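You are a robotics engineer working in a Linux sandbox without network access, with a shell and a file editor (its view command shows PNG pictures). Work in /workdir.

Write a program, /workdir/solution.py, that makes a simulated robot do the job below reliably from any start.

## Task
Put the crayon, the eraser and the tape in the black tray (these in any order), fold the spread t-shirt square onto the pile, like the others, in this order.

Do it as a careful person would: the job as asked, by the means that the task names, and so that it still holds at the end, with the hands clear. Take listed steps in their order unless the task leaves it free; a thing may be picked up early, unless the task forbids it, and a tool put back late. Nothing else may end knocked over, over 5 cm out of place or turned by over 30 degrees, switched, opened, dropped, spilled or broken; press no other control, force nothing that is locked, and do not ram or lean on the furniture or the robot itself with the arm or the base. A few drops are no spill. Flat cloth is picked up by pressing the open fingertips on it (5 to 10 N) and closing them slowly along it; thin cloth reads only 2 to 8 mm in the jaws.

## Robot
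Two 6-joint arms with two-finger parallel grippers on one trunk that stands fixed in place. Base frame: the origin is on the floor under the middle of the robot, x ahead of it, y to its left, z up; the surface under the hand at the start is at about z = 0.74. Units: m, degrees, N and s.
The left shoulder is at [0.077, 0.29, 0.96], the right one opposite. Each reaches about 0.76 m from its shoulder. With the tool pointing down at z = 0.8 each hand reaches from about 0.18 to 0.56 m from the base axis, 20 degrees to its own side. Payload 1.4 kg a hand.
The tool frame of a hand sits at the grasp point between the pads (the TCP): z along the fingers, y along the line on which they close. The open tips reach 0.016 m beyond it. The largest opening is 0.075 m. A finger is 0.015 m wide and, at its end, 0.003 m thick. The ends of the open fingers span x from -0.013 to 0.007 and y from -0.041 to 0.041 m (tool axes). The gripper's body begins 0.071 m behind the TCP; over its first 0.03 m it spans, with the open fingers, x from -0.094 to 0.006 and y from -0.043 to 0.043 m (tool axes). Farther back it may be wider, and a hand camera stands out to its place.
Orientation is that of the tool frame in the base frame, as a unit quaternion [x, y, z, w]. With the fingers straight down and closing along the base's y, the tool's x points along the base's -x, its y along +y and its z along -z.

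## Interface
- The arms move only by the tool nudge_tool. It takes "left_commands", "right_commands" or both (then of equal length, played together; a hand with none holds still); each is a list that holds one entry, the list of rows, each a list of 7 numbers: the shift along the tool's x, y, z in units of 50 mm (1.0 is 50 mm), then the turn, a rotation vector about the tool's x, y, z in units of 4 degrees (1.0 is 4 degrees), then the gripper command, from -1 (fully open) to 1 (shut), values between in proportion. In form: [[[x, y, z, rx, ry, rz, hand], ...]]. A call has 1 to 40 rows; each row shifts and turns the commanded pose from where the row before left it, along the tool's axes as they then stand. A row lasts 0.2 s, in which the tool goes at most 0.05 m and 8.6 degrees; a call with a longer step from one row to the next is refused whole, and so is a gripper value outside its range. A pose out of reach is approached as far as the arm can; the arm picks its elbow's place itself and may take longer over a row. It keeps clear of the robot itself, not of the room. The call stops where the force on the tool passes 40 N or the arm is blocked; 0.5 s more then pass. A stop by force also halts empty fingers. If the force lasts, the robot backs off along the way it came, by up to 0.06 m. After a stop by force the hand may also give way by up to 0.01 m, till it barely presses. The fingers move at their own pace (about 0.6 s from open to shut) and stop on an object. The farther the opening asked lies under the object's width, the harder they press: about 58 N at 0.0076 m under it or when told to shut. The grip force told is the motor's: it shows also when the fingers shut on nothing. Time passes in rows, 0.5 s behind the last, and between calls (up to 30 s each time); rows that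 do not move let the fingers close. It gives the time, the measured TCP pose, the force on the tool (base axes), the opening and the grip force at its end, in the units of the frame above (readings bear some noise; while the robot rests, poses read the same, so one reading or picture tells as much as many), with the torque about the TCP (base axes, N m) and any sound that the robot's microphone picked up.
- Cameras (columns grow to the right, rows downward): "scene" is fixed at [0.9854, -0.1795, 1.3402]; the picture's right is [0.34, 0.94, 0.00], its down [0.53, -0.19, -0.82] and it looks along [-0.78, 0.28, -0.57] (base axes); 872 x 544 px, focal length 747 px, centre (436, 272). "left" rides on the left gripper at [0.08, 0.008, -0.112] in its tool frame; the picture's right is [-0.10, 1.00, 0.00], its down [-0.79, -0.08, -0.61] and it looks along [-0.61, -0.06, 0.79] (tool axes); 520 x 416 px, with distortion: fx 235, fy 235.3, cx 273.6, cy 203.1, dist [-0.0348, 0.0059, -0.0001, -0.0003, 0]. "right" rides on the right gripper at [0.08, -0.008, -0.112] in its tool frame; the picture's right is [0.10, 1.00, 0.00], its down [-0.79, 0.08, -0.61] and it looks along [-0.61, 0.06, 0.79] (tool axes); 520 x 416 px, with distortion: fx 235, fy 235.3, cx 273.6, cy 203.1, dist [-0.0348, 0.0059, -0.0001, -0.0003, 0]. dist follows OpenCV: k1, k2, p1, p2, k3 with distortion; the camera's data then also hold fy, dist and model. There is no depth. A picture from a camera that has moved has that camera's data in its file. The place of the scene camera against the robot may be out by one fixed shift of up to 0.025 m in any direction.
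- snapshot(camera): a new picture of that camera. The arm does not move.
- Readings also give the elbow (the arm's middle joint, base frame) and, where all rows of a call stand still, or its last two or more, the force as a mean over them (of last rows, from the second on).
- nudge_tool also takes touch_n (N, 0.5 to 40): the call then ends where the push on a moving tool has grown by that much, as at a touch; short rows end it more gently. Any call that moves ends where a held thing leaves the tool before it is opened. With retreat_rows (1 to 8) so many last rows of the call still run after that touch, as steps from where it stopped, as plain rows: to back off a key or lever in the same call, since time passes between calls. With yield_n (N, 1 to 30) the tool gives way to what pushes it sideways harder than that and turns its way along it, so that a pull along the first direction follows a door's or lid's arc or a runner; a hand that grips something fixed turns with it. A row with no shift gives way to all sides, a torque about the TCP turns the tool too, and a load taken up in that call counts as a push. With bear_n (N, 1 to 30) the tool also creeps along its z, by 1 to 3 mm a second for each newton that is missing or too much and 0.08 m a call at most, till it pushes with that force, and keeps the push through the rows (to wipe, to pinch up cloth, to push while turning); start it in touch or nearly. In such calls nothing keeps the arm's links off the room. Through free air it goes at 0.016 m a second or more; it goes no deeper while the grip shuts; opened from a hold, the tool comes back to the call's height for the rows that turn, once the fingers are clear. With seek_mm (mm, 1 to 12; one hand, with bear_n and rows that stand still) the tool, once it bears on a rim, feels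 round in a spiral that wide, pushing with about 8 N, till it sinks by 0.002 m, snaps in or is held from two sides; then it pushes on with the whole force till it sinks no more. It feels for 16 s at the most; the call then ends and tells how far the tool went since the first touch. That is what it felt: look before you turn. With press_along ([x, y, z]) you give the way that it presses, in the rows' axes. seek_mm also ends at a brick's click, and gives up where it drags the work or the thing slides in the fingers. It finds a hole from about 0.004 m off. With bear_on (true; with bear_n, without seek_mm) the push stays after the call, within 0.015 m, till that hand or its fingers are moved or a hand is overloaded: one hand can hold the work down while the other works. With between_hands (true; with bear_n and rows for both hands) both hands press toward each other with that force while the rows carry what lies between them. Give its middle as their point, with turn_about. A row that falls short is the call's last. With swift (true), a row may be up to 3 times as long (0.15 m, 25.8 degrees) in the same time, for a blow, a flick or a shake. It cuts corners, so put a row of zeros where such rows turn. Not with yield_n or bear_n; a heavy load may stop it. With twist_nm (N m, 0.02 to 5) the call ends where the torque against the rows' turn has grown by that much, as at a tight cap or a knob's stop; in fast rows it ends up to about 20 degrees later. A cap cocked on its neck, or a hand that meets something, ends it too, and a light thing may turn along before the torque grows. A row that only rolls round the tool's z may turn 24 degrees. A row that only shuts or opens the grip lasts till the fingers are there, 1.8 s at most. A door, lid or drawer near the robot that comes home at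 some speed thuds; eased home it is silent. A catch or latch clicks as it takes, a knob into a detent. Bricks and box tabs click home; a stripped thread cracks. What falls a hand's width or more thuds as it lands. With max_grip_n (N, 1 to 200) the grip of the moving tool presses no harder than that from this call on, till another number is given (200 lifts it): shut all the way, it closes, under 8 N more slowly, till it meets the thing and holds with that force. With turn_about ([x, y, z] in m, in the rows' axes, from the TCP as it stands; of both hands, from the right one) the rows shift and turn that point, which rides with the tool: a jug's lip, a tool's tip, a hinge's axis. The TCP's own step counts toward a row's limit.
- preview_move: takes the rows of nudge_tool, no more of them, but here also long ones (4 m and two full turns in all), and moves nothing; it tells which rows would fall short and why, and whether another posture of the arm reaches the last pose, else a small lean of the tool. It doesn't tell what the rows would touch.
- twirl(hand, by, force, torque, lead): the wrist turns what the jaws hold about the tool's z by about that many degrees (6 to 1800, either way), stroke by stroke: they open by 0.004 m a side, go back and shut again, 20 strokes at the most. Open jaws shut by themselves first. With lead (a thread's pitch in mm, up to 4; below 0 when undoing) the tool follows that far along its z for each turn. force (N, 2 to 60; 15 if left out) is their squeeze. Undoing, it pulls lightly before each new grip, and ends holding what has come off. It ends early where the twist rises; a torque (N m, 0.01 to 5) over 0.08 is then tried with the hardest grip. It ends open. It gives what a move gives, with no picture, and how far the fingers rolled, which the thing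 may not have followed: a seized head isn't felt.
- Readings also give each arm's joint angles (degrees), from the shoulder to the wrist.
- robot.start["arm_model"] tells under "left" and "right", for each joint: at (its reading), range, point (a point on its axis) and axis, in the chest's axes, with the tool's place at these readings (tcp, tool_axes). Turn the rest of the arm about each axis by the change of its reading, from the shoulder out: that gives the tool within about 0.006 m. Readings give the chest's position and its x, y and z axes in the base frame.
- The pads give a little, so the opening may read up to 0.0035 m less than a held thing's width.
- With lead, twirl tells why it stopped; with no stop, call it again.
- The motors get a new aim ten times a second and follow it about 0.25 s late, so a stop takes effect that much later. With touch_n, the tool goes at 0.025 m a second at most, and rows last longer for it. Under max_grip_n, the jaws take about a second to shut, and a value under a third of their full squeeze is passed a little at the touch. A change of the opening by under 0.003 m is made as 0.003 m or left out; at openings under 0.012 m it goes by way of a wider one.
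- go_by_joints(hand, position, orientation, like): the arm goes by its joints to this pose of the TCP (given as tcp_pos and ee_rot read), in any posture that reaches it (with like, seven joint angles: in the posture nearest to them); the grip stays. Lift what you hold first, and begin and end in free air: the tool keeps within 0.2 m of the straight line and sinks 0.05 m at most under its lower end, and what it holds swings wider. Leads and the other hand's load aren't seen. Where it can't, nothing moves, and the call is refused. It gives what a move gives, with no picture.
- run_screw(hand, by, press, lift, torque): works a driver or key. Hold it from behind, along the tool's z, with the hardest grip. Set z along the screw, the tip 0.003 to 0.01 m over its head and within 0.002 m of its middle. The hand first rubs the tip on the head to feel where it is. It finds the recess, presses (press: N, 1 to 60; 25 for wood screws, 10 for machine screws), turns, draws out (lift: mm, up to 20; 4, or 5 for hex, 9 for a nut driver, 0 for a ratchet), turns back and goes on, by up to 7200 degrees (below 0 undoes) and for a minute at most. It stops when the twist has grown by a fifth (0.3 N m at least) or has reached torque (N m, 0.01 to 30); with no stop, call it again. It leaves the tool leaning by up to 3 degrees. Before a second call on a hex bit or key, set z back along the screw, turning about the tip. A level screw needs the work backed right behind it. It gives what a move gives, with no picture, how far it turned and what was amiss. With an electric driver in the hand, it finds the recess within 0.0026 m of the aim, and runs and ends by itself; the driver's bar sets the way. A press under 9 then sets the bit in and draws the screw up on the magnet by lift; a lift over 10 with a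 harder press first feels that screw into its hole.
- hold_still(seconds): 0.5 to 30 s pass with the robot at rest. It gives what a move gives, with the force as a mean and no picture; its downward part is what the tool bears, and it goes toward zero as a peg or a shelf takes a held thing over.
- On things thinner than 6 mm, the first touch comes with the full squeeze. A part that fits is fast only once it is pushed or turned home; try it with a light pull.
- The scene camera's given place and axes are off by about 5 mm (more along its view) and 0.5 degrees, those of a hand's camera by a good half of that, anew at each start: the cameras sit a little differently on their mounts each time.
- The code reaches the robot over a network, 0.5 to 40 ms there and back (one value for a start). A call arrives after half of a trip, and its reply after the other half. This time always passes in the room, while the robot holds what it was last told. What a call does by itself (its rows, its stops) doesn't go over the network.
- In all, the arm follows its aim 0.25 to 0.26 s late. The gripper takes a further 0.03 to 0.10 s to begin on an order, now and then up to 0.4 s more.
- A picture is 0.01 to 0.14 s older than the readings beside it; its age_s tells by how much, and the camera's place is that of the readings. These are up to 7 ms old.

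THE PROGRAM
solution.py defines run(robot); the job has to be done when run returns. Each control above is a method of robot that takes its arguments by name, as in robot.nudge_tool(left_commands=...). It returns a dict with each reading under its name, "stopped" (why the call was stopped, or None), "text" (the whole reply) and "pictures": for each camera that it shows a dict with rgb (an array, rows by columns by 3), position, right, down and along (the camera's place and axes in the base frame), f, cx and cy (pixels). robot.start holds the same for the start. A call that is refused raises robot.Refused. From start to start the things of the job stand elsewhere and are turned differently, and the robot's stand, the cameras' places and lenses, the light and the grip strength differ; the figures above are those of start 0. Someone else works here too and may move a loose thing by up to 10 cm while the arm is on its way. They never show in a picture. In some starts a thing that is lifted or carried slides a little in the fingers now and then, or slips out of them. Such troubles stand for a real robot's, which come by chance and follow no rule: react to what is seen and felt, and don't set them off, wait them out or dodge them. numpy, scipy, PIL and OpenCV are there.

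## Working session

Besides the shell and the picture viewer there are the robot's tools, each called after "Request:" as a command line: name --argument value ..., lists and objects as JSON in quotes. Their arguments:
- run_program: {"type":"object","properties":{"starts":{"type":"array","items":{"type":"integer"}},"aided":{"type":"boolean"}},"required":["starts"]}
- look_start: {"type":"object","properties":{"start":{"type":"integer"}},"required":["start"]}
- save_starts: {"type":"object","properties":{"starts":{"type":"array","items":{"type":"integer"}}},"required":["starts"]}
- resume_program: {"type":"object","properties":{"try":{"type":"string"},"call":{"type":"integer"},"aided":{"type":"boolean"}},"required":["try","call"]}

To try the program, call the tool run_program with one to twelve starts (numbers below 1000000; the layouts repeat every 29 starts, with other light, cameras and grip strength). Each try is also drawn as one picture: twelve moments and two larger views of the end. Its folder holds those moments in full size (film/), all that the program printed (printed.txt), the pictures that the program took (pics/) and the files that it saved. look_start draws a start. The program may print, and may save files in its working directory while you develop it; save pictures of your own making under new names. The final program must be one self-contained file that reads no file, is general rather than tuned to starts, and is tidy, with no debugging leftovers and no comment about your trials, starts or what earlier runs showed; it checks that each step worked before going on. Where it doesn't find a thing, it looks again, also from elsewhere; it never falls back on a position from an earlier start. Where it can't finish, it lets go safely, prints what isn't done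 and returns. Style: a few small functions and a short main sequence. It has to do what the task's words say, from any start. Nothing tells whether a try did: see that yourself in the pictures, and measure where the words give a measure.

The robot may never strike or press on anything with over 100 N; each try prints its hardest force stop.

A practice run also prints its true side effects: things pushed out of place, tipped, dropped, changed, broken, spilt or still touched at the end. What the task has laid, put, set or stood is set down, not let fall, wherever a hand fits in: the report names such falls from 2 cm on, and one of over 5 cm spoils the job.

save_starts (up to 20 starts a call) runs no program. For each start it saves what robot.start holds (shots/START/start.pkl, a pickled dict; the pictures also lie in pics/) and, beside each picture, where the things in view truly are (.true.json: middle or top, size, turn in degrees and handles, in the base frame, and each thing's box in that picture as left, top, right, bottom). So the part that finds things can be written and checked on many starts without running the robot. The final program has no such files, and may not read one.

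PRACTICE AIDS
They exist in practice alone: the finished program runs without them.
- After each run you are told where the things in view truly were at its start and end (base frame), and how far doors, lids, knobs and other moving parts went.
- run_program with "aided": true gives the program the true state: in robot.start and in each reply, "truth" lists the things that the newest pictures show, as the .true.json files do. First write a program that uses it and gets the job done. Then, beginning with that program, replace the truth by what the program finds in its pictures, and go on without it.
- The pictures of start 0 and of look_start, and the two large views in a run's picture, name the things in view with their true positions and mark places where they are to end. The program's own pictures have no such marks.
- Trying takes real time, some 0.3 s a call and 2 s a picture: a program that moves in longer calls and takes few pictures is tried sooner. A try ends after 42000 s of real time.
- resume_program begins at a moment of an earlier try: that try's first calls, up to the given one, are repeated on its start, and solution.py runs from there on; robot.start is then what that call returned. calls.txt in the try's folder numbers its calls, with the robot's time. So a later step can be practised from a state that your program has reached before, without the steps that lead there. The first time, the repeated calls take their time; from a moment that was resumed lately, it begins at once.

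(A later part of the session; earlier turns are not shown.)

```bash
cd /workdir; cat src/b_see.py src/c_items.py
```

```text
# ---------------------------------------------------------------- seeing

CELL = 0.002
Shape = namedtuple("Shape", "outlines z height band colour")
Place = namedtuple("Place", "xy yaw score")


def project(picture, points):
    """Pixel columns and rows of points in the base frame; -1 where they lie out of view."""
    rays = points - picture["position"]
    depth = np.maximum(rays @ picture["along"], 1e-3)
    x, y = rays @ picture["right"] / depth, rays @ picture["down"] / depth
    r2 = np.minimum(x * x + y * y, 4)
    scale = 1 + picture["dist"][0] * r2 + picture["dist"][1] * r2 * r2
    u, v = picture["f"] * x * scale + picture["cx"], picture["fy"] * y * scale + picture["cy"]
    return np.where(r2 < 4, u, -1).astype("f4"), np.where(r2 < 4, v, -1).astype("f4")


def without_hand(picture, tip, turn, gap):
    rgb = np.maximum(cv2.GaussianBlur(picture["rgb"], (0, 0), 0.8), 1)
    sections = ((0.007, (-0.015, 0.01), (-0.003, 0.007)), (-0.074, (-0.06, 0.012), (-0.004, 0.036)))
    finger = np.array([(x, gap / 2 + y, z) for z, xs, ys in sections for x in xs for y in ys])
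    body = np.array([(0.014, y, z) for y in (-0.06, 0.06) for z in (-0.07, -0.085)])
    for part in (finger, finger * [1, -1, 1], body):
        pixels = np.column_stack(project(picture, tip + turn.apply(part))).astype(int)
        cv2.fillConvexPoly(rgb, cv2.convexHull(pixels), 0)
    rgb[pixels[:, 1].min() + 30:] = 0
    return dict(picture, rgb=rgb)


def top_view(picture, middle, yaw, along, across, z):
    """The picture's colours on a level grid: its rows go along the yaw's heading, its columns to the left of it."""
    xy = middle + turned(np.stack(np.meshgrid(along, across, indexing="ij"), -1), yaw)
    points = np.dstack([xy, np.full(xy.shape[:2], z)])
    return cv2.remap(picture["rgb"], *project(picture, points), cv2.INTER_NEAREST)


def tinted(red_over_green, green_over_blue):
    """A test for the colours whose two log ratios lie within these bounds."""
    def test(rgb):
        r, g, b = np.moveaxis(np.log(rgb + 3.0), -1, 0)
        return ((red_over_green[0] < r - g) & (r - g < red_over_green[1])
                & (green_over_blue[0] < g - b) & (g - b < green_over_blue[1]))
    return test


def dark(rgb):
    light = rgb.sum(-1, dtype=float) + 1
    plain = np.percentile(light[light > 1], 70) if (light > 1).any() else 1
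    return np.clip(np.log(plain / light) / 0.6, 0, 1)


def yellow_and_cream(rgb):
    narrow_and_bright = cv2.morphologyEx(rgb[..., 0], cv2.MORPH_TOPHAT, np.ones((17, 17))) > 20
    cream = tinted((-0.1, 0.17), (0.06, 3))(rgb) & narrow_and_bright
    return np.maximum(0.65 * cream, tinted((-0.1, 0.36), (0.85, 3))(rgb))


def box(length, width, middle=(0, 0)):
    return np.array([[1, 1], [1, -1], [-1, -1], [-1, 1]]) * [length / 2, width / 2] + middle


def mirrored(half):
    return np.vstack([half, np.multiply(half, [1, -1])[::-1]])


def fit(picture, shape, near, radius, yaws, window=None, seen=0.7):
    """The place within radius of near where the shape's colour best fills its outline and ends there.

    Only the outline within window of the shape's origin counts, and that share of it has to be in view.
    """
    smear = shape.height * (near - picture["position"][:2]) / (picture["position"][2] - shape.z)
    size = np.linalg.norm(np.vstack(shape.outlines), axis=1).max() + np.linalg.norm(smear) / 2 + shape.band
    half = int((window or size) / CELL) + 1
    offsets = np.arange(-int(radius / CELL), int(radius / CELL) + 1) * CELL
    axis = np.arange(-half - len(offsets) // 2, half + len(offsets) // 2 + 1) * CELL
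    rgb = top_view(picture, near, 0, axis, axis, shape.z)
    visible = rgb.any(-1).astype("f4")
    colour = shape.colour(rgb).astype("f4") * visible
    brush = cv2.getStructuringElement(cv2.MORPH_ELLIPSE, (2 * round(shape.band / CELL) + 1,) * 2)
    best = Place(near, 0, 0)
    for yaw in yaws:
        inside = np.zeros((2 * half + 1,) * 2, "u1")
        for outline in shape.outlines:
            for offset in np.linspace(-smear / 2, smear / 2, 5):
                corners = 16 * ((turned(outline, yaw) + offset)[:, ::-1] / CELL + half)
                cv2.fillPoly(inside, [corners.round().astype("i4")], 1, shift=4)
        score = -0.02 * np.hypot(offsets[:, None], offsets) / radius
        for sign, band in ((1, inside - cv2.erode(inside, brush)), (-1, cv2.dilate(inside, brush) - inside)):
            cover, filled = (cv2.matchTemplate(image, band.astype("f4"), cv2.TM_CCORR) for image in (visible, colour))
            score += np.where(cover > seen * band.sum(), sign * filled / np.maximum(cover, 1), -1)
        row, column = np.unravel_index(score.argmax(), score.shape)
        if score[row, column] > best.score:
            best = Place(near + offsets[[row, column]], float(yaw), score[row, column])
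    return best


# ---------------------------------------------------------------- the small things

Item = namedtuple("Item", "shape yaws length width slot")
Grasp = namedtuple("Grasp", "yaw pitch back")
RING = np.array([0.0235 * heading(deg) for deg in range(0, 360, 15)])
ITEMS = {
    "tape": Item(Shape([RING], TABLE + 0.01, 0.019, 0.008, tinted((0.6, 3), (-0.4, 0.36))),
                 [0], 0.047, 0.047, (-0.04, 0.008)),
    "eraser": Item(Shape([box(0.044, 0.023)], TABLE + 0.009, 0.014, 0.01, tinted((0.22, 0.66), (-0.3, 0.17))),
                   range(0, 180, 5), 0.045, 0.024, (0.03, 0.018)),
    "crayon": Item(Shape([box(0.075, 0.016)], TABLE + 0.009, 0.014, 0.008, yellow_and_cream),
                   range(0, 180, 5), 0.075, 0.016, (0.024, -0.022)),
}
TRAY = Shape([box(0.156, 0.106)], TABLE + 0.016, 0.022, 0.008, dark)
TRAY_INSIDE = np.array([0.075, 0.05])
CARRY = TABLE + 0.054                         # the fingertips' height with a thing just clear of the tray's rim
LOOKOUTS = np.array([(0.4, 0.15), (0.56, 0.18), (0.26, 0.12), (0.45, 0), (0.45, 0.33), (0.72, 0.12), (0.3, -0.08)])


def search(arms, hand, name, shape, yaws, lookouts, least, distance=0.22, **options):
    """Looks at one spot after another till the hand's camera shows the thing clearly."""
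    for xy in lookouts:
        arms.move({hand: facing(hand, at(xy, TABLE), distance)})
        picture = arms.look(hand)
        place = fit(picture, shape, xy, 0.2, yaws, **options)
        place = fit(picture, shape, place.xy, 0.02, yaws, **options)
        note("search", name, xy, place)  # DEV
        if place.score > least:
            return place
    raise Failed(f"the {name} was not found")


def slot_in(tray, item):
    yaw = wrapped(tray.yaw, 180)
    return tray.xy + turned(item.slot, yaw), yaw


def lies_in(tray, item, place):
    outline = turned(np.vstack(item.shape.outlines), place.yaw) + place.xy
    return bool((np.abs(turned(outline - tray.xy, -tray.yaw)) < TRAY_INSIDE + 0.005).all())


def clutter(picture, xy, yaw, gap):
    """The share of the ground under the open fingers that is not bare table."""
    across = np.outer([-1, 1], gap / 2 + np.arange(0, 0.012, CELL)).ravel()
    rgb = top_view(picture, xy, yaw, np.arange(-0.012, 0.013, CELL), across, TABLE + 0.004)
    return 1 - tinted((-1, 0.15), (-1, 0.25))(rgb).mean()


def plan_grasp(picture, item, place, tray):
    """The most upright grasp that also reaches the thing's slot in the tray, or None."""
    slot, slot_yaw = slot_in(tray, item)
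    outward = angle_of(place.xy - SHOULDER["left"])
    plans = []
    for yaw in place.yaw + np.arange(0, 360, 15 if len(item.yaws) == 1 else 180):
        cost = abs(wrapped(yaw - outward)) / 6 + 100 * clutter(picture, place.xy, yaw, item.width + 0.02)
        for back in {0, max(0, (item.length - item.width) / 2 - 0.004)}:
            for pitch in sorted(range(-30, 44, 2), key=abs):
                outline = tool(yaw, pitch).apply([(0.08, 0, -0.156), (0, 0.08, -0.1), (0, -0.08, -0.1)])
                if place.xy[0] + outline[:, 0].min() > BEAM + 0.02 and all(
                        reachable("left", at(xy - (back - 0.004) * heading(deg), z), tool(deg, pitch))[0]
                        for xy, deg in ((place.xy, yaw), (slot, slot_yaw)) for z in (TABLE + 0.008, CARRY)):
                    plans.append((cost + abs(pitch) + 3 * max(0, pitch - 30) + 600 * back, Grasp(yaw, pitch, back)))
                    break
    return min(plans)[1] if plans else None


def rake(arms, xy):
    """Puts the shut fingertips on a thing that cannot be gripped where it lies, and slides it to easier reach."""
    way = heading(angle_of(LOOKOUTS[0] - xy))
    while (turn := leaned("left", at(xy, TABLE + 0.012), tool(), most=40)) is None:
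        xy = xy + 0.005 * way
    arms.move({"left": (at(xy, TABLE + 0.04), turn, 0)})
    arms.lower("left", TABLE + 0.016)
    arms.shift(["left"], at(0.07 * way, 0), step=0.008, bear_n=3, press_along=turn.inv().apply(-UP).tolist())
    arms.move({"left": (arms.tip("left") + 0.05 * UP, turn)})


def pick_up(arms, item, place, tray):
    """Closes in on the thing by the hand's camera and lifts it. Gives the grasp, or None if the hand is empty."""
    gap, grasp = min(OPEN, item.width + 0.024), None
    pose = facing("left", at(place.xy, TABLE + 0.008), 0.11)
    for _ in range(4):
        arms.move({"left": pose})
        picture = arms.look("left")
        last, place = place, fit(picture, item.shape, place.xy, 0.06, item.yaws)
        if place.score < 0.3:
            return None
        aimed, grasp = grasp, plan_grasp(picture, item, place, tray)
        note("close", place, grasp)  # DEV
        if grasp is None:
            return rake(arms, place.xy)
        tip, turn = place.xy - grasp.back * heading(grasp.yaw), tool(grasp.yaw, grasp.pitch)
        if aimed and np.linalg.norm(place.xy - last.xy) < 0.012 and abs(wrapped(grasp.yaw - aimed.yaw)) < 20:
            break
        pose = at(tip, TABLE + 0.012) - 0.032 * turn.apply(UP), turn, OPEN
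    arms.move({"left": (at(tip, TABLE + 0.036), turn, gap)})
    if np.linalg.norm(arms.tip("left")[:2] - tip) > 0.012:
        return rake(arms, place.xy)
    if arms.lower("left", TABLE + 0.009) < 0.008:
        arms.jaws(["left"], 0, max_grip_n=15)
    if abs(arms.opening("left") - item.width) > 0.007:
        arms.jaws(["left"], gap)
    arms.move({"left": (at(tip, CARRY), turn)}, step=0.025)
    return grasp if abs(arms.opening("left") - item.width) <= 0.007 else None


def set_down(arms, item, tray, grasp):
    """Carries the thing low to the tray, takes a last look at the rim, lowers it till it stands and lets go."""
    def carry(xy, yaw):
        arms.move({"left": (at(xy, CARRY), tool(yaw, grasp.pitch))}, step=0.03)
        return arms.opening("left") > item.width - 0.007

    for _ in range(3):
        yaw = wrapped(tray.yaw, 180)
        if not carry(tray.xy - 0.045 * heading(yaw), yaw):
            break
        seen = fit(arms.look("left"), TRAY, tray.xy, 0.12, tray.yaw + np.arange(-30, 31, 2), seen=0.4)
        note("tray", seen)  # DEV
        moved = np.linalg.norm(seen.xy - tray.xy) > 0.02
        if seen.score > 0.25:
            tray = seen
        if not moved or seen.score <= 0.25:
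            slot, yaw = slot_in(tray, item)
            if not carry(slot - grasp.back * heading(yaw), yaw) or arms.lower("left", TABLE + 0.009) < 0.014:
                break
    if arms.opening("left") > item.width - 0.007:
        arms.lower("left", TABLE + 0.009)
    arms.jaws(["left"], item.width + 0.008)
    arms.shift(["left"], 0.06 * UP, step=0.02)


def find_tray(arms, lookouts):
    """The tray's place, taken from right above it, and the picture that shows it."""
    for _ in range(3):
        tray = search(arms, "left", "tray", TRAY, range(0, 180, 4), lookouts, 0.37)
        arms.move({"left": facing("left", at(tray.xy, TABLE), 0.2, wrapped(tray.yaw, 180) / 2)})
        picture = arms.look("left")
        tray = fit(picture, TRAY, tray.xy, 0.06, tray.yaw + np.arange(-12, 13, 2))
        note("over tray", tray)  # DEV
        if tray.score > 0.33:
            return tray, picture
    raise Failed("the tray was not found")


def fill_tray(arms):
    """Fetches things till one look at the tray shows all three inside."""
    lookouts = LOOKOUTS
    for _ in range(10):
        tray, picture = find_tray(arms, lookouts)
        lookouts = [tray.xy, *LOOKOUTS]
        places = {name: fit(picture, item.shape, tray.xy, 0.08, item.yaws, seen=0.5) for name, item in ITEMS.items()}
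        missing = [name for name, place in places.items()
                   if place.score < 0.3 or not lies_in(tray, ITEMS[name], place)]
        note("in tray", places, missing)  # DEV
        if not missing:
            return tray
        item = ITEMS[missing[0]]
        place = search(arms, "left", missing[0], item.shape, item.yaws, LOOKOUTS, 0.4, seen=0.85)
        grasp = pick_up(arms, item, place, tray)
        if grasp:
            set_down(arms, item, tray, grasp)
    raise Failed(" and ".join(missing) + " could not be put in the tray")
```

```bash
cd /workdir; cat src/d_shirt.py src/y_dev.py src/z_all.py src/z_shirt.py src/z_items.py
```

```text
# ---------------------------------------------------------------- the t-shirt

CLOTH = tinted((0.36, 1), (0.36, 2))
SHIRT = mirrored([(0, 0.182), (0.296, 0.182), (0.285, 0.222), (0.387, 0.275), (0.463, 0.151), (0.492, 0.069),
                  (0.505, 0.06), (0.484, 0.02)])                 # up from the hem, and to the left of the middle
HEM_GRIP, SHOULDER_GRIP = np.array([0.025, 0.084]), np.array([0.447, 0.084])
SPAN = 0.42                                   # between these two grips
WAIST = 0.245                                 # from the hem to the cross fold
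PILE_SIZE = np.array([0.244, 0.215])
PILE_TOP = TABLE + 0.041
PILE = Shape([mirrored([(-0.118, 0.09), (0.03, 0.105), (0.107, 0.1)])], PILE_TOP - 0.005, 0, 0.015, CLOTH)
SIDE = {"left": 1, "right": -1}
# Paths of the hands: (to the left of their end point, above the table, left hand's roll) and (ahead, above the pile).
ZIGZAG = [(-0.04, 0.385, -50), (-0.05, 0.355, -50), (-0.12, 0.28, -50), (-0.175, 0.2, -60), (-0.153, 0.168, -50),
          (-0.095, 0.105, -45), (-0.055, 0.052, -30), (-0.033, 0.03, -30), (0, 0.019, -30)]
DRAPE = [(0.225, 0.275), (0.205, 0.225), (0.11, 0.13), (0.035, 0.05), (0, 0.02)]


def flat(outline):
    return Shape([outline], TABLE + 0.004, 0, 0.02, CLOTH)


def home_in(arms, hand, name, shape, place, pose, window=None):
    """Hovers at pose(place) and corrects the place by the hand's camera till the two agree."""
    for _ in range(4):
        arms.move({hand: pose(place)})
        last, place = place, fit(arms.look(hand), shape, place.xy, 0.08, place.yaw + np.arange(-10, 11), window, 0.3)
        note("home in", name, last, place)  # DEV
        if place.score > 0.45 and np.linalg.norm(place.xy - last.xy) < 0.025:
            return place
    raise Failed(f"the {name} was not found")


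def pinch(arms, hand, xy, turn, gap, thickness):
    """Presses the open fingertips on the cloth and closes them along it till they hold a fold that thick."""
    for force in (6, 8, 10):
        arms.move({hand: (at(xy, TABLE + 0.03), turn, gap)}, {hand: (at(xy, TABLE + 0.003), turn)}, step=0.015)
        tip, turn = arms.aim[hand]
        arms.play({hand: [(tip, turn, gap)] * 4 + [(tip, turn, 0)]}, max_grip_n=40, bear_n=force,
                  press_along=turn.inv().apply(-UP).tolist())
        if arms.opening(hand) > (thickness if force < 10 else 0.001):
            return
        gap = min(OPEN, gap + 0.01)
        arms.jaws([hand], gap)
    raise Failed("the t-shirt could not be pinched up")


def carry_cloth(arms, keys, step):
    if not arms.move(*keys, step=step) or min(arms.opening(hand) for hand in keys[0]) < 0.001:
        raise Failed("the t-shirt was lost on the way")


def let_go(arms, hands):
    arms.jaws(hands, 0.028)
    arms.move({hand: (arms.aim[hand][0] - 0.04 * arms.aim[hand][1].apply(UP) + 0.03 * UP, arms.aim[hand][1])
               for hand in hands}, step=0.03)


def outreach(tip, yaw):
    """The right hand's pose, pitched forward as far as it needs, and high enough for its camera to clear the table."""
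    turn = leaned("right", tip - 0.015 * UP, tool(yaw), axis=at(heading(yaw - 90), 0)) or tool(yaw, 45)
    return at(tip, max(tip[2], TABLE + 0.032 - turn.apply([0.08, 0, -0.124])[2])), turn


def grip_side(arms):
    """Pinches the hem and, once the shirt is drawn into reach, the shoulder. Gives where the hem's grip lay."""
    shape = flat(SHIRT - HEM_GRIP)
    lookouts = np.array([(0.24, 0), (0.24, 0.15), (0.24, -0.12), (0.36, 0)])
    hem = search(arms, "left", "t-shirt", shape, range(-30, 31, 3), lookouts, 0.6, window=0.2, seen=0.4)
    hem = home_in(arms, "left", "hem", shape, hem, lambda place: (at(place.xy, TABLE + 0.06), tool(place.yaw)), 0.13)
    pinch(arms, "left", hem.xy, tool(hem.yaw), 0.033, 0.001)
    held = np.array([0.217, hem.xy[1] + 0.3 * max(0, hem.xy[0] - 0.21)])
    carry_cloth(arms, [{"left": (at(held, TABLE + 0.048), tool(0, -12, -30))}], 0.03)
    truth(arms, 'pulled')  # DEV
    lookouts = held + turned([(SPAN, 0), (SPAN, 0.06), (SPAN, -0.06)], hem.yaw)
    shoulder = search(arms, "right", "shoulder", flat(SHIRT - SHOULDER_GRIP), hem.yaw + np.arange(-14, 15, 2),
                      lookouts, 0.6, distance=0.1, window=0.16, seen=0.4)
    xy = held + (SPAN - 0.008) * heading(angle_of(shoulder.xy - held))
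    pinch(arms, "right", xy, outreach(at(xy, TABLE), hem.yaw)[1], 0.033, 0.001)
    return hem.xy


def fold_sides(arms, start, yaw):
    """Hangs the shirt from its left fold line and lays it down in a zigzag, so that both sides come to lie under."""
    keys = []
    for aside, height, roll in ZIGZAG:
        hem = at(start + aside * heading(yaw + 90), TABLE + height)
        keys.append({"left": (hem, tool(yaw, -12, roll)), "right": outreach(hem + at(SPAN * heading(yaw), 0), yaw)})
    for part, step in ((keys[:1], 0.035), (keys[1:4], 0.03), (keys[4:], 0.03)):
        carry_cloth(arms, part, step)
    let_go(arms, BOTH)


def push_pile(arms, shape, pile, goal_y):
    """Slides the pile sideways with the right hand's open fingertips. Gives its place before and after."""
    way = np.sign(goal_y - pile.xy[1])

    def pose(place, clear=0.02, z=shape.z + 0.055, lean=0):
        xy = place.xy - way * (PILE_SIZE[1] / 2 + 0.007 + clear) * heading(place.yaw + 90)
        return at(xy, z), tool(place.yaw - 94 * way, lean), OPEN

    before = home_in(arms, "right", "pile", shape, pile, pose)
    goal = Place(np.array([before.xy[0], goal_y]), 0, 0)
    arms.move({"right": pose(before, 0.035, lean=-10)}, {"right": pose(before, 0.035, TABLE + 0.012, -10)}, step=0.03)
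    arms.move({"right": pose(before, 0, TABLE + 0.012, -10)}, {"right": pose(goal, 0, TABLE + 0.012, -10)},
              {"right": pose(goal, 0.025, TABLE + 0.015, -10)}, step=0.025)
    return before, home_in(arms, "right", "pile", shape, goal, pose)


def fold_hands(middle, yaw, span, z, pitch, rolls=(-38, 20)):
    """Both hands on a fold line across the strip, their jaws closing along the strip."""
    return {hand: (at(middle + SIDE[hand] * span / 2 * heading(yaw + 90), z), tool(yaw, pitch, roll, 90))
            for hand, roll in zip(BOTH, rolls)}


def least_pitch(middle, yaw, span, z):
    for pitch in range(0, 85, 2):
        if all(reachable(hand, *pose)[0] for hand, pose in fold_hands(middle, yaw, span, z, pitch).items()):
            break
    return pitch


def grip_waist(arms, middle, yaw):
    """Pinches all layers of the strip near both of its edges. Gives the grips' middle and distance."""
    hover = fold_hands(middle, yaw, 0.145, TABLE + 0.06, 0, (-30, 8))
    arms.move({hand: (tip + 0.05 * UP, turn, OPEN) for hand, (tip, turn) in hover.items()}, hover)
    edges = []
    for hand in BOTH:
        near = middle + SIDE[hand] * 0.1 * heading(yaw + 90)
        edge = fit(arms.look(hand), flat(box(0.3, 0.1, (0, -0.05 * SIDE[hand]))), near, 0.04, [yaw], 0.05, 0.3)
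        note("edge", hand, near, edge)  # DEV
        if edge.score < 0.5:
            raise Failed("the t-shirt's sides did not fold under")
        edges.append((edge.xy - middle) @ heading(yaw + 90))
    middle, span = middle + np.mean(edges) * heading(yaw + 90), edges[0] - edges[1] - 2 * INSET
    for hand, (tip, turn) in fold_hands(middle, yaw, span, TABLE, 0, (-30, 8)).items():
        pinch(arms, hand, tip[:2], turn, WAIST_GAP, 0.004)
    return middle, span + 0.006


def fold_onto(arms, middle, yaw, span, pile):
    """Lifts the strip by its waist and drapes it over the pile from the far edge on, with the collar on top."""
    end = pile.xy - (PILE_SIZE[0] / 2 - 0.007) * heading(pile.yaw)
    end[0] = max(end[0], BEAM + 0.08)
    first = least_pitch(end + DRAPE[0][0] * heading(pile.yaw), pile.yaw, span, PILE_TOP + DRAPE[0][1])
    last = np.clip((end[0] - 0.232) * 700, 0, 35)
    z = PILE_TOP + DRAPE[0][1]
    keys = [fold_hands(middle, yaw, span, TABLE + 0.05, 0, (-30, 8)),
            fold_hands(middle, yaw, span, z, max(25, least_pitch(middle, yaw, span, z)))]
    keys += [fold_hands(end + ahead * heading(pile.yaw), pile.yaw, span, PILE_TOP + height,
                        np.interp(ahead, (0, DRAPE[1][0]), (last, first))) for ahead, height in DRAPE]
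    for part, step in ((keys[:2], 0.035), (keys[2:3], 0.03), (keys[3:], 0.025)):
        carry_cloth(arms, part, step)
        truth(arms, 'drape')  # DEV
    let_go(arms, BOTH)


INSET, WAIST_GAP = 0.028, 0.06
PARKED = {"left": (np.array([0.33, 0.25, 0.97]), tool(0), OPEN), "right": (np.array([0.33, -0.45, 0.97]), tool(-20), OPEN)}


def fold_shirt(arms):
    hem = grip_side(arms)
    start = np.array([max(0.215, hem[0] - HEM_GRIP[0]), min(0.075, hem[1] + 0.2)])
    yaw = np.degrees(np.arcsin((0.03 - start[1]) / SPAN))
    fold_sides(arms, start, yaw)
    arms.move({"left": (at(start, 0.95), tool(), OPEN)})
    beside = hem + [0.1, -0.4]
    pile = search(arms, "right", "pile", PILE, range(-30, 31, 3), beside + [(-0.04, 0), (0, -0.1), (0, 0.1)], 0.5, seen=0.5)
    truth(arms, 'strip')  # DEV
    home, pile = push_pile(arms, PILE, pile, -0.2 - PILE_SIZE[1] / 2)
    truth(arms, 'pushed')  # DEV
    middle, span = grip_waist(arms, start + turned((WAIST - HEM_GRIP[0], -0.082), yaw), yaw)
    fold_onto(arms, middle, yaw, span, pile)
    arms.move({"left": (at(start, 0.95), tool(), OPEN), "right": facing("right", at(pile.xy - [0.04, 0], TABLE), 0.25)})
    arms.look("right"); truth(arms, 'laid')  # DEV
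    pile = push_pile(arms, PILE._replace(z=PILE.z + 0.02), pile, home.xy[1])[1]
    arms.move({"right": facing("right", at(pile.xy - [0.04, 0], TABLE), 0.25)})
    arms.look("right"); truth(arms, 'end', 'right')  # DEV


import time, builtins
np.set_printoptions(precision=4, suppress=True, linewidth=220, legacy='1.25')
_LOG = open('log.txt', 'w'); T0 = time.time()
def note(*a): builtins.print(*a, file=_LOG, flush=True)
def trace(arms, paths, options):
    n = arms.now
    text = ' | '.join(l for l in n['text'].split('\n') if not l.startswith(('t:', 'left_', 'right_', 'chest', 'left joints allow', 'right joints allow')))
    for h in paths:
        p, R = arms.pose(h); c, C = arms.aim[h]
        note(f" t={n['t']:.1f} {h[0]} n={len(paths[h])} tip={p} err={np.round((p-c)*1000,1)} F={n[h+'_ft_force']} op={n[h+'_opening']} gf={n[h+'_grip_force']} w={time.time()-T0:.0f}", ','.join(options))
    if text: note('   NOTE', text[:400])
def truth(arms, tag='', cam='scene'):
    r = arms.robot.snapshot(camera=cam)
    for t in r.get('truth', []):
        if t['name'] == 'orange t-shirt': note('   TRUTH', tag, 'shirt', {k: t[k] for k in ('corners', 'neck', 'top_z', 'own_corners') if k in t})
        elif 't-shirt' in t['name'] and t['centre'][2] > 0.76 and tag not in ('drape', 'pulled'): note('   TRUTH', tag, 'pile', t['centre'], t['yaw'])
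def run(robot):
    arms = Arms(robot)
    try:
        arms.move({"right": PARKED["right"]})
        fill_tray(arms)
        fold_shirt(arms)
    except Failed as e:
        print('FAILED', e)
    print('t', round(arms.now['t']))
def run(robot):
    arms = Arms(robot)
    try:
        arms.move({"right": PARKED["right"]})
        fold_shirt(arms)
    except Failed as e:
        print('FAILED', e)
    print('t', round(arms.now['t']))
def run(robot):
    arms = Arms(robot)
    try:
        arms.move({"right": ((0.33, -0.45, 0.97), tool(-20))})
        fill_tray(arms)
    except Failed as e:
        print('FAILED', e)
    print('t', arms.now['t'])
```

```bash
cd /workdir; cat dev/lg.sh; ls runs/017_start7 runs/017_start7/film runs/017_start7/pics | head -80; grep -n "pile\|NOTE" runs/017_start7/log.txt | cut -c1-330 | tail -30
```

```text
#!/bin/bash
# lg.sh run start from_t to_t
awk -v a=$3 -v b=$4 '{ if (match($0,/^ t=[0-9.]+/)) t=substr($0,4,RLENGTH-3)+0; if (t>=a && t<=b) print }' /workdir/runs/$1_start$2/log.txt | sed "s/Place(xy=array//g; s/score=//g; s/yaw=//g; s/max_grip_n,bear_n,press_along/B/; s/ w=[0-9]*//; s/'own_corners.*'neck'/neck/; s/'name': //; s/  */ /g" | sed -E 's/([0-9]\.[0-9]{4})[0-9]+/\1/g' | cut -c1-${5:-200}
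runs/017_start7:
calls.txt
film
film.png
log.txt
pics
printed.txt
solution.py

runs/017_start7/film:
00_0s.png
01_17s.png
02_28s.png
03_46s.png
04_64s.png
05_75s.png
06_92s.png
07_105s.png
08_124s.png
09_144s.png
10_162s.png
11_182s.png

runs/017_start7/pics:
000_left.json
000_left.png
000_right.json
000_right.png
000_scene.json
000_scene.png
004_left.json
004_left.png
008_left.json
008_left.png
011_left.json
011_left.png
015_left.json
015_left.png
018_left.json
018_left.png
027_left.json
027_left.png
036_left.json
036_left.png
040_left.json
040_left.png
043_left.json
043_left.png
046_left.json
046_left.png
050_left.json
050_left.png
058_left.json
058_left.png
068_left.json
068_left.png
071_left.json
071_left.png
074_left.json
074_left.png
078_left.json
078_left.png
081_left.json
081_left.png
085_left.json
085_left.png
088_left.json
088_left.png
097_left.json
097_left.png
107_left.json
107_left.png
110_left.json
110_left.png
114_left.json
114_left.png
117_left.json
117_left.png
120_left.json
120_left.png
43:   NOTE stopped in row 5 (left hand): the force on the tool changed by as much as was asked; the commanded pose now lies on the row's line, as far along as the tool got
104:search pile [ 0.282 -0.546] Place(xy=array([ 0.344, -0.552]), yaw=0.0, score=0.8342657312750816)
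106:   TRUTH strip pile [0.332, -0.536, 0.771] -89.0
108:home in pile Place(xy=array([ 0.344, -0.552]), yaw=0.0, score=0.8342657312750816) Place(xy=array([ 0.336, -0.558]), yaw=1.0, score=0.8358402600884438)
111:   NOTE the right forearm leant on something, up to 12 N | stops so far: 1 | stopped in row 5 (right hand): the arm was blocked (forearm on something outside); the commanded pose is now the measured one
113:   NOTE the right forearm leant on something, up to 7 N | stops so far: 1
114:home in pile Place(xy=array([ 0.336 , -0.3075]), yaw=0, score=0) Place(xy=array([ 0.34  , -0.3835]), yaw=2.0, score=0.440693688133055)
116:   NOTE stops so far: 1
117:home in pile Place(xy=array([ 0.34  , -0.3835]), yaw=2.0, score=0.440693688133055) Place(xy=array([ 0.338 , -0.4535]), yaw=2.0, score=0.5476009492391027)
119:   NOTE stops so far: 1
120:home in pile Place(xy=array([ 0.338 , -0.4535]), yaw=2.0, score=0.5476009492391027) Place(xy=array([ 0.34  , -0.5075]), yaw=2.0, score=0.646763644860332)
122:   NOTE stops so far: 1
123:home in pile Place(xy=array([ 0.34  , -0.5075]), yaw=2.0, score=0.646763644860332) Place(xy=array([ 0.316 , -0.5115]), yaw=-2.0, score=0.6821156101913738)
125:   TRUTH pushed pile [0.331, -0.446, 0.771] -88.0
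128:   NOTE stops so far: 1
132:   NOTE stops so far: 1
134:   NOTE stops so far: 1
136:   NOTE stops so far: 1
138:   NOTE stops so far: 1
141:   NOTE stops so far: 1
145:   NOTE left hand out of reach, approached as far as the arm can: row 21 (row 21: the arm is stretched; short by 0.011 m and 1.0 degrees) | stops so far: 1
148:   NOTE left hand out of reach, approached as far as the arm can: row 17 (row 17: the arm is stretched; short by 0.002 m and 3.0 degrees) | stops so far: 1
151:   NOTE stops so far: 2, the hardest at 40 N | stopped in row 6 (left hand): the force on the tool passed its limit at 40 N (the readings are from after the stop); the commanded pose is now the measured one
```

```bash
cd /workdir; sed -n 100,126p runs/017_start7/log.txt | cut -c1-260; echo; for s in 3 28 14 9; do echo == $s; grep -n -A12 "search pile" runs/017_start$s/log.txt | cut -c1-240; done
```

```text
 t=129.1 l n=3 tip=[0.22   0.0728 0.8187] err=[-1.6 -0.8 -2.8] F=[-1.0, -0.8, -1.8] op=0.0278 gf=0.1 w=1215 
 t=129.1 r n=3 tip=[0.6065 0.0278 0.8081] err=[ -4.3  -1.2 -12.1] F=[8.5, 6.9, -0.7] op=0.0282 gf=0.1 w=1215 
 t=130.4 l n=4 tip=[0.2102 0.0538 0.9495] err=[-4.8 -0.2 -0.5] F=[-2.3, 1.8, -2.2] op=0.075 gf=0.0 w=1218 
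 t=134.1 r n=16 tip=[ 0.285  -0.5424  0.9676] err=[3.  3.6 7.6] F=[-2.4, 3.0, -1.5] op=0.0748 gf=0.0 w=1224 
search pile [ 0.282 -0.546] Place(xy=array([ 0.344, -0.552]), yaw=0.0, score=0.8342657312750816)
   TRUTH strip shirt {'corners': [[0.669, -0.12, 0.742], [0.673, 0.02, 0.751], [0.212, 0.085, 0.747], [0.182, -0.123, 0.742]], 'neck': [0.664, -0.063, 0.742], 'top_z': 0.774, 'own_corners': [[0.198, -0.002, 0.742], [0.182, -0.089, 0.742], [0.534, 0.003, 0.741]
   TRUTH strip pile [0.332, -0.536, 0.771] -89.0
 t=138.4 r n=12 tip=[ 0.3441 -0.6869  0.8308] err=[ 0.1 -0.4 -0.2] F=[-3.7, 7.1, 0.4] op=0.0748 gf=0.1 w=1236 
home in pile Place(xy=array([ 0.344, -0.552]), yaw=0.0, score=0.8342657312750816) Place(xy=array([ 0.336, -0.558]), yaw=1.0, score=0.8358402600884438)
 t=141.1 r n=4 tip=[ 0.338  -0.7063  0.7522] err=[-0.6  1.2  0.2] F=[-0.6, 4.9, 2.6] op=0.0748 gf=0.0 w=1243 
 t=142.5 r n=15 tip=[ 0.345  -0.6785  0.7529] err=[   9.  -231.5   -2.1] F=[2.9, -4.6, 1.7] op=0.0748 gf=0.0 w=1246 
   NOTE the right forearm leant on something, up to 12 N | stops so far: 1 | stopped in row 5 (right hand): the arm was blocked (forearm on something outside); the commanded pose is now the measured one
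 t=144.2 r n=6 tip=[ 0.3361 -0.4381  0.8332] err=[0.1 3.9 2.2] F=[4.1, -2.9, -0.9] op=0.0748 gf=0.1 w=1250 
   NOTE the right forearm leant on something, up to 7 N | stops so far: 1
home in pile Place(xy=array([ 0.336 , -0.3075]), yaw=0, score=0) Place(xy=array([ 0.34  , -0.3835]), yaw=2.0, score=0.440693688133055)
 t=146.4 r n=2 tip=[ 0.3425 -0.5141  0.833 ] err=[-2.2  3.8  2. ] F=[-3.4, 3.4, -0.4] op=0.0748 gf=0.0 w=1256 
   NOTE stops so far: 1
home in pile Place(xy=array([ 0.34  , -0.3835]), yaw=2.0, score=0.440693688133055) Place(xy=array([ 0.338 , -0.4535]), yaw=2.0, score=0.5476009492391027)
 t=148.6 r n=2 tip=[ 0.3407 -0.5855  0.8313] err=[-2.   2.4  0.3] F=[-2.6, 4.2, -0.5] op=0.0748 gf=0.1 w=1262 
   NOTE stops so far: 1
home in pile Place(xy=array([ 0.338 , -0.4535]), yaw=2.0, score=0.5476009492391027) Place(xy=array([ 0.34  , -0.5075]), yaw=2.0, score=0.646763644860332)
 t=150.7 r n=2 tip=[ 0.3437 -0.6391  0.8318] err=[-1.   2.8  0.8] F=[-3.4, 5.2, -0.2] op=0.0748 gf=0.1 w=1269 
   NOTE stops so far: 1
home in pile Place(xy=array([ 0.34  , -0.5075]), yaw=2.0, score=0.646763644860332) Place(xy=array([ 0.316 , -0.5115]), yaw=-2.0, score=0.6821156101913738)
   TRUTH pushed shirt {'corners': [[0.669, -0.12, 0.742], [0.673, 0.02, 0.751], [0.212, 0.085, 0.747], [0.182, -0.123, 0.742]], 'neck': [0.664, -0.063, 0.742], 'top_z': 0.774, 'own_corners': [[0.198, -0.002, 0.742], [0.182, -0.089, 0.742], [0.534, 0.003, 0.741
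   TRUTH pushed pile [0.331, -0.446, 0.771] -88.0
 t=155.3 l n=14 tip=[0.4289 0.0263 0.8017] err=[-5.2 -5.6  1.7] F=[1.2, -0.5, 1.4] op=0.075 gf=0.0 w=1281 

== 3
141:search pile [ 0.328 -0.394] Place(xy=array([ 0.388, -0.402]), yaw=-3.0, score=0.8573203235864639)
142-   TRUTH strip shirt {'corners': [[0.683, -0.121, 0.742], [0.695, 0.022, 0.741], [0.228, 0.098, 0.746], [0.194, -0.108, 0.75]], 'neck': [0.681, -0.06, 0.742], 'top_z': 0.771, 'own_corners': [[0.213, 0.025, 0.742], [0.195, -0.067, 0.741]
143-   TRUTH strip pile [0.382, -0.386, 0.771] -89.0
144- t=177.8 r n=12 tip=[ 0.3806 -0.538   0.8337] err=[-0.3 -1.7  2.7] F=[-3.6, 3.6, -0.3] op=0.075 gf=0.1 w=1284 
145-home in pile Place(xy=array([ 0.388, -0.402]), yaw=-3.0, score=0.8573203235864639) Place(xy=array([ 0.382, -0.398]), yaw=1.0, score=0.8006266470984359)
146- t=181.5 r n=5 tip=[ 0.3835 -0.548   0.8118] err=[-1.1 -0.5 59.8] F=[2.5, -3.1, 4.5] op=0.075 gf=0.1 w=1292 
147-   NOTE stops so far: 1, the hardest at 52 N | stopped in row 5 (right hand): the force on the tool passed its limit at 52 N (the readings are from after the stop); the commanded pose is now the measured one
148- t=183.8 r n=9 tip=[ 0.3812 -0.4474  0.7541] err=[-0.8 -0.4 -0.9] F=[-1.2, 1.5, 0.3] op=0.075 gf=0.1 w=1300 
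149-   NOTE stops so far: 1, the hardest at 52 N
150- t=184.7 r n=2 tip=[ 0.3802 -0.4412  0.8283] err=[-1.8  0.8 -2.7] F=[0.6, -0.6, -2.7] op=0.075 gf=0.0 w=1302 
151-   NOTE stops so far: 1, the hardest at 52 N
152-home in pile Place(xy=array([ 0.382 , -0.3075]), yaw=0, score=0) Place(xy=array([ 0.386 , -0.3215]), yaw=2.0, score=0.7956173427070321)
153-   TRUTH pushed shirt {'corners': [[0.683, -0.121, 0.742], [0.695, 0.022, 0.741], [0.228, 0.098, 0.746], [0.194, -0.108, 0.75]], 'neck': [0.681, -0.06, 0.742], 'top_z': 0.771, 'own_corners': [[0.213, 0.025, 0.742], [0.195, -0.067, 0.741
== 28
104:search pile [ 0.326 -0.542] Place(xy=array([ 0.37 , -0.522]), yaw=-3.0, score=0.7999133421108127)
105-   TRUTH strip shirt {'corners': [[0.223, -0.135, 0.75], [0.657, -0.154, 0.751], [0.717, 0.049, 0.744], [0.227, 0.076, 0.746]], 'neck': [0.701, -0.009, 0.742], 'top_z': 0.766, 'own_corners': [[0.223, -0.013, 0.741], [0.227, -0.094, 0.74
106-   TRUTH strip pile [0.382, -0.536, 0.771] -89.0
107- t=142.6 r n=12 tip=[ 0.3612 -0.6571  0.8309] err=[-1.8 -0.8 -0.1] F=[-3.3, 5.9, 0.0] op=0.0751 gf=0.0 w=1234 
108-home in pile Place(xy=array([ 0.37 , -0.522]), yaw=-3.0, score=0.7999133421108127) Place(xy=array([ 0.382, -0.522]), yaw=2.0, score=0.8719472424387932)
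109- t=145.2 r n=4 tip=[ 0.3855 -0.672   0.7516] err=[-1.7 -0.6 -0.4] F=[-2.1, 3.1, 0.3] op=0.0751 gf=0.1 w=1241 
110- t=148.1 r n=13 tip=[ 0.4066 -0.4783  0.7476] err=[ 24.6 -31.3  -7.4] F=[-3.3, 1.6, 0.7] op=0.0751 gf=0.0 w=1251 
111-   NOTE stops so far: 1, the hardest at 40 N | stopped in row 13 (right hand): the force on the tool passed its limit at 40 N (the readings are from after the stop); the commanded pose is now the measured one
112- t=149.2 r n=3 tip=[ 0.3791 -0.4382  0.8308] err=[-2.9  3.8 -0.2] F=[0.4, -1.2, -2.1] op=0.0751 gf=0.1 w=1254 
113-   NOTE stops so far: 1, the hardest at 40 N
114-home in pile Place(xy=array([ 0.382 , -0.3075]), yaw=0, score=0) Place(xy=array([ 0.398 , -0.3475]), yaw=2.0, score=0.818701251069916)
115- t=151.2 r n=1 tip=[ 0.4007 -0.479   0.8321] err=[-2.   2.9  1.1] F=[-3.0, 2.0, -0.2] op=0.0751 gf=0.1 w=1259 
116-   NOTE stops so far: 1, the hardest at 40 N
== 14
111:search pile [ 0.332 -0.442] Place(xy=array([ 0.38, -0.44]), yaw=0.0, score=0.8298015594482422)
112-   TRUTH strip shirt {'corners': [[0.675, -0.118, 0.745], [0.699, 0.04, 0.75], [0.227, 0.099, 0.745], [0.198, -0.111, 0.749]], 'neck': [0.688, -0.034, 0.742], 'top_z': 0.769, 'own_corners': [[0.214, 0.009, 0.742], [0.203, -0.068, 0.742]
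113-   TRUTH strip pile [0.382, -0.436, 0.771] -89.0
114- t=150.0 r n=12 tip=[ 0.3796 -0.572   0.8283] err=[-0.4  2.5 -2.7] F=[-0.6, -0.2, -0.1] op=0.0751 gf=0.1 w=1251 
115-home in pile Place(xy=array([ 0.38, -0.44]), yaw=0.0, score=0.8298015594482422) Place(xy=array([ 0.386, -0.444]), yaw=2.0, score=0.7973563386113186)
116- t=152.8 r n=5 tip=[ 0.3901 -0.5885  0.7556] err=[-1.1  4.9  3.6] F=[-5.1, 9.0, 3.2] op=0.0751 gf=0.0 w=1259 
117-   NOTE the right forearm leant on something, up to 10 N
118- t=155.3 r n=10 tip=[ 0.3958 -0.4615  0.7472] err=[  9.8 -14.5  -7.8] F=[-1.4, -0.9, 1.1] op=0.0751 gf=0.0 w=1268 
119-   NOTE the right forearm leant on something, up to 12 N
120- t=156.2 r n=2 tip=[ 0.3789 -0.432   0.8313] err=[-7.1 10.   0.3] F=[3.7, -2.5, -0.5] op=0.0751 gf=0.0 w=1272 
121-home in pile Place(xy=array([ 0.386 , -0.3075]), yaw=0, score=0) Place(xy=array([ 0.382 , -0.3375]), yaw=-3.0, score=0.7668511205171541)
122- t=158.2 r n=1 tip=[ 0.3753 -0.4703  0.8313] err=[0.4 1.6 0.3] F=[-2.7, 1.8, 0.1] op=0.0751 gf=0.0 w=1278 
123-home in pile Place(xy=array([ 0.382 , -0.3375]), yaw=-3.0, score=0.7668511205171541) Place(xy=array([ 0.382 , -0.3375]), yaw=-3.0, score=0.7899107597768307)
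== 9
103:search pile [ 0.378 -0.552] Place(xy=array([ 0.422, -0.54 ]), yaw=3.0, score=0.8364590350538492)
104-   TRUTH strip shirt {'corners': [[0.709, -0.151, 0.748], [0.774, 0.031, 0.747], [0.292, 0.083, 0.751], [0.271, -0.125, 0.746]], 'neck': [0.753, -0.025, 0.742], 'top_z': 0.766, 'own_corners': [[0.28, 0.001, 0.742], [0.276, -0.082, 0.742
105-   TRUTH strip pile [0.432, -0.536, 0.771] -89.0
106- t=139.2 r n=11 tip=[ 0.4295 -0.6752  0.8314] err=[ 0.4 -0.9  0.4] F=[1.6, -2.2, -0.2] op=0.075 gf=0.0 w=1293 
107-home in pile Place(xy=array([ 0.422, -0.54 ]), yaw=3.0, score=0.8364590350538492) Place(xy=array([ 0.416, -0.538]), yaw=5.0, score=0.788171079110902)
108- t=141.8 r n=4 tip=[ 0.4289 -0.6908  0.7532] err=[-0.1 -3.9  1.2] F=[-3.6, 4.3, 2.3] op=0.075 gf=0.1 w=1298 
109- t=145.1 r n=14 tip=[ 0.418  -0.4509  0.7528] err=[ 2.  -3.9 -2.2] F=[-3.0, 2.3, 1.1] op=0.075 gf=0.1 w=1310 
110- t=146.1 r n=2 tip=[ 0.4171 -0.4441  0.8277] err=[ 1.1 -2.1 -3.3] F=[3.5, -1.8, -1.7] op=0.075 gf=0.1 w=1313 
111-home in pile Place(xy=array([ 0.416 , -0.3075]), yaw=0, score=0) Place(xy=array([ 0.424 , -0.3255]), yaw=2.0, score=0.7511920358331794)
112-   TRUTH pushed shirt {'corners': [[0.709, -0.151, 0.748], [0.774, 0.031, 0.747], [0.292, 0.083, 0.751], [0.271, -0.125, 0.746]], 'neck': [0.753, -0.025, 0.742], 'top_z': 0.766, 'own_corners': [[0.28, 0.001, 0.742], [0.276, -0.082, 0.74
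113-   TRUTH pushed pile [0.438, -0.327, 0.771] -91.0
114- t=150.6 l n=14 tip=[0.5088 0.0303 0.8027] err=[-3.6  1.2  2.7] F=[0.2, 0.3, 1.1] op=0.075 gf=0.0 w=1325 
115- t=150.6 r n=14 tip=[ 0.5082 -0.1206  0.8001] err=[ 2.  -4.8  0.1] F=[2.4, 0.9, 1.5] op=0.075 gf=0.1 w=1325 
```

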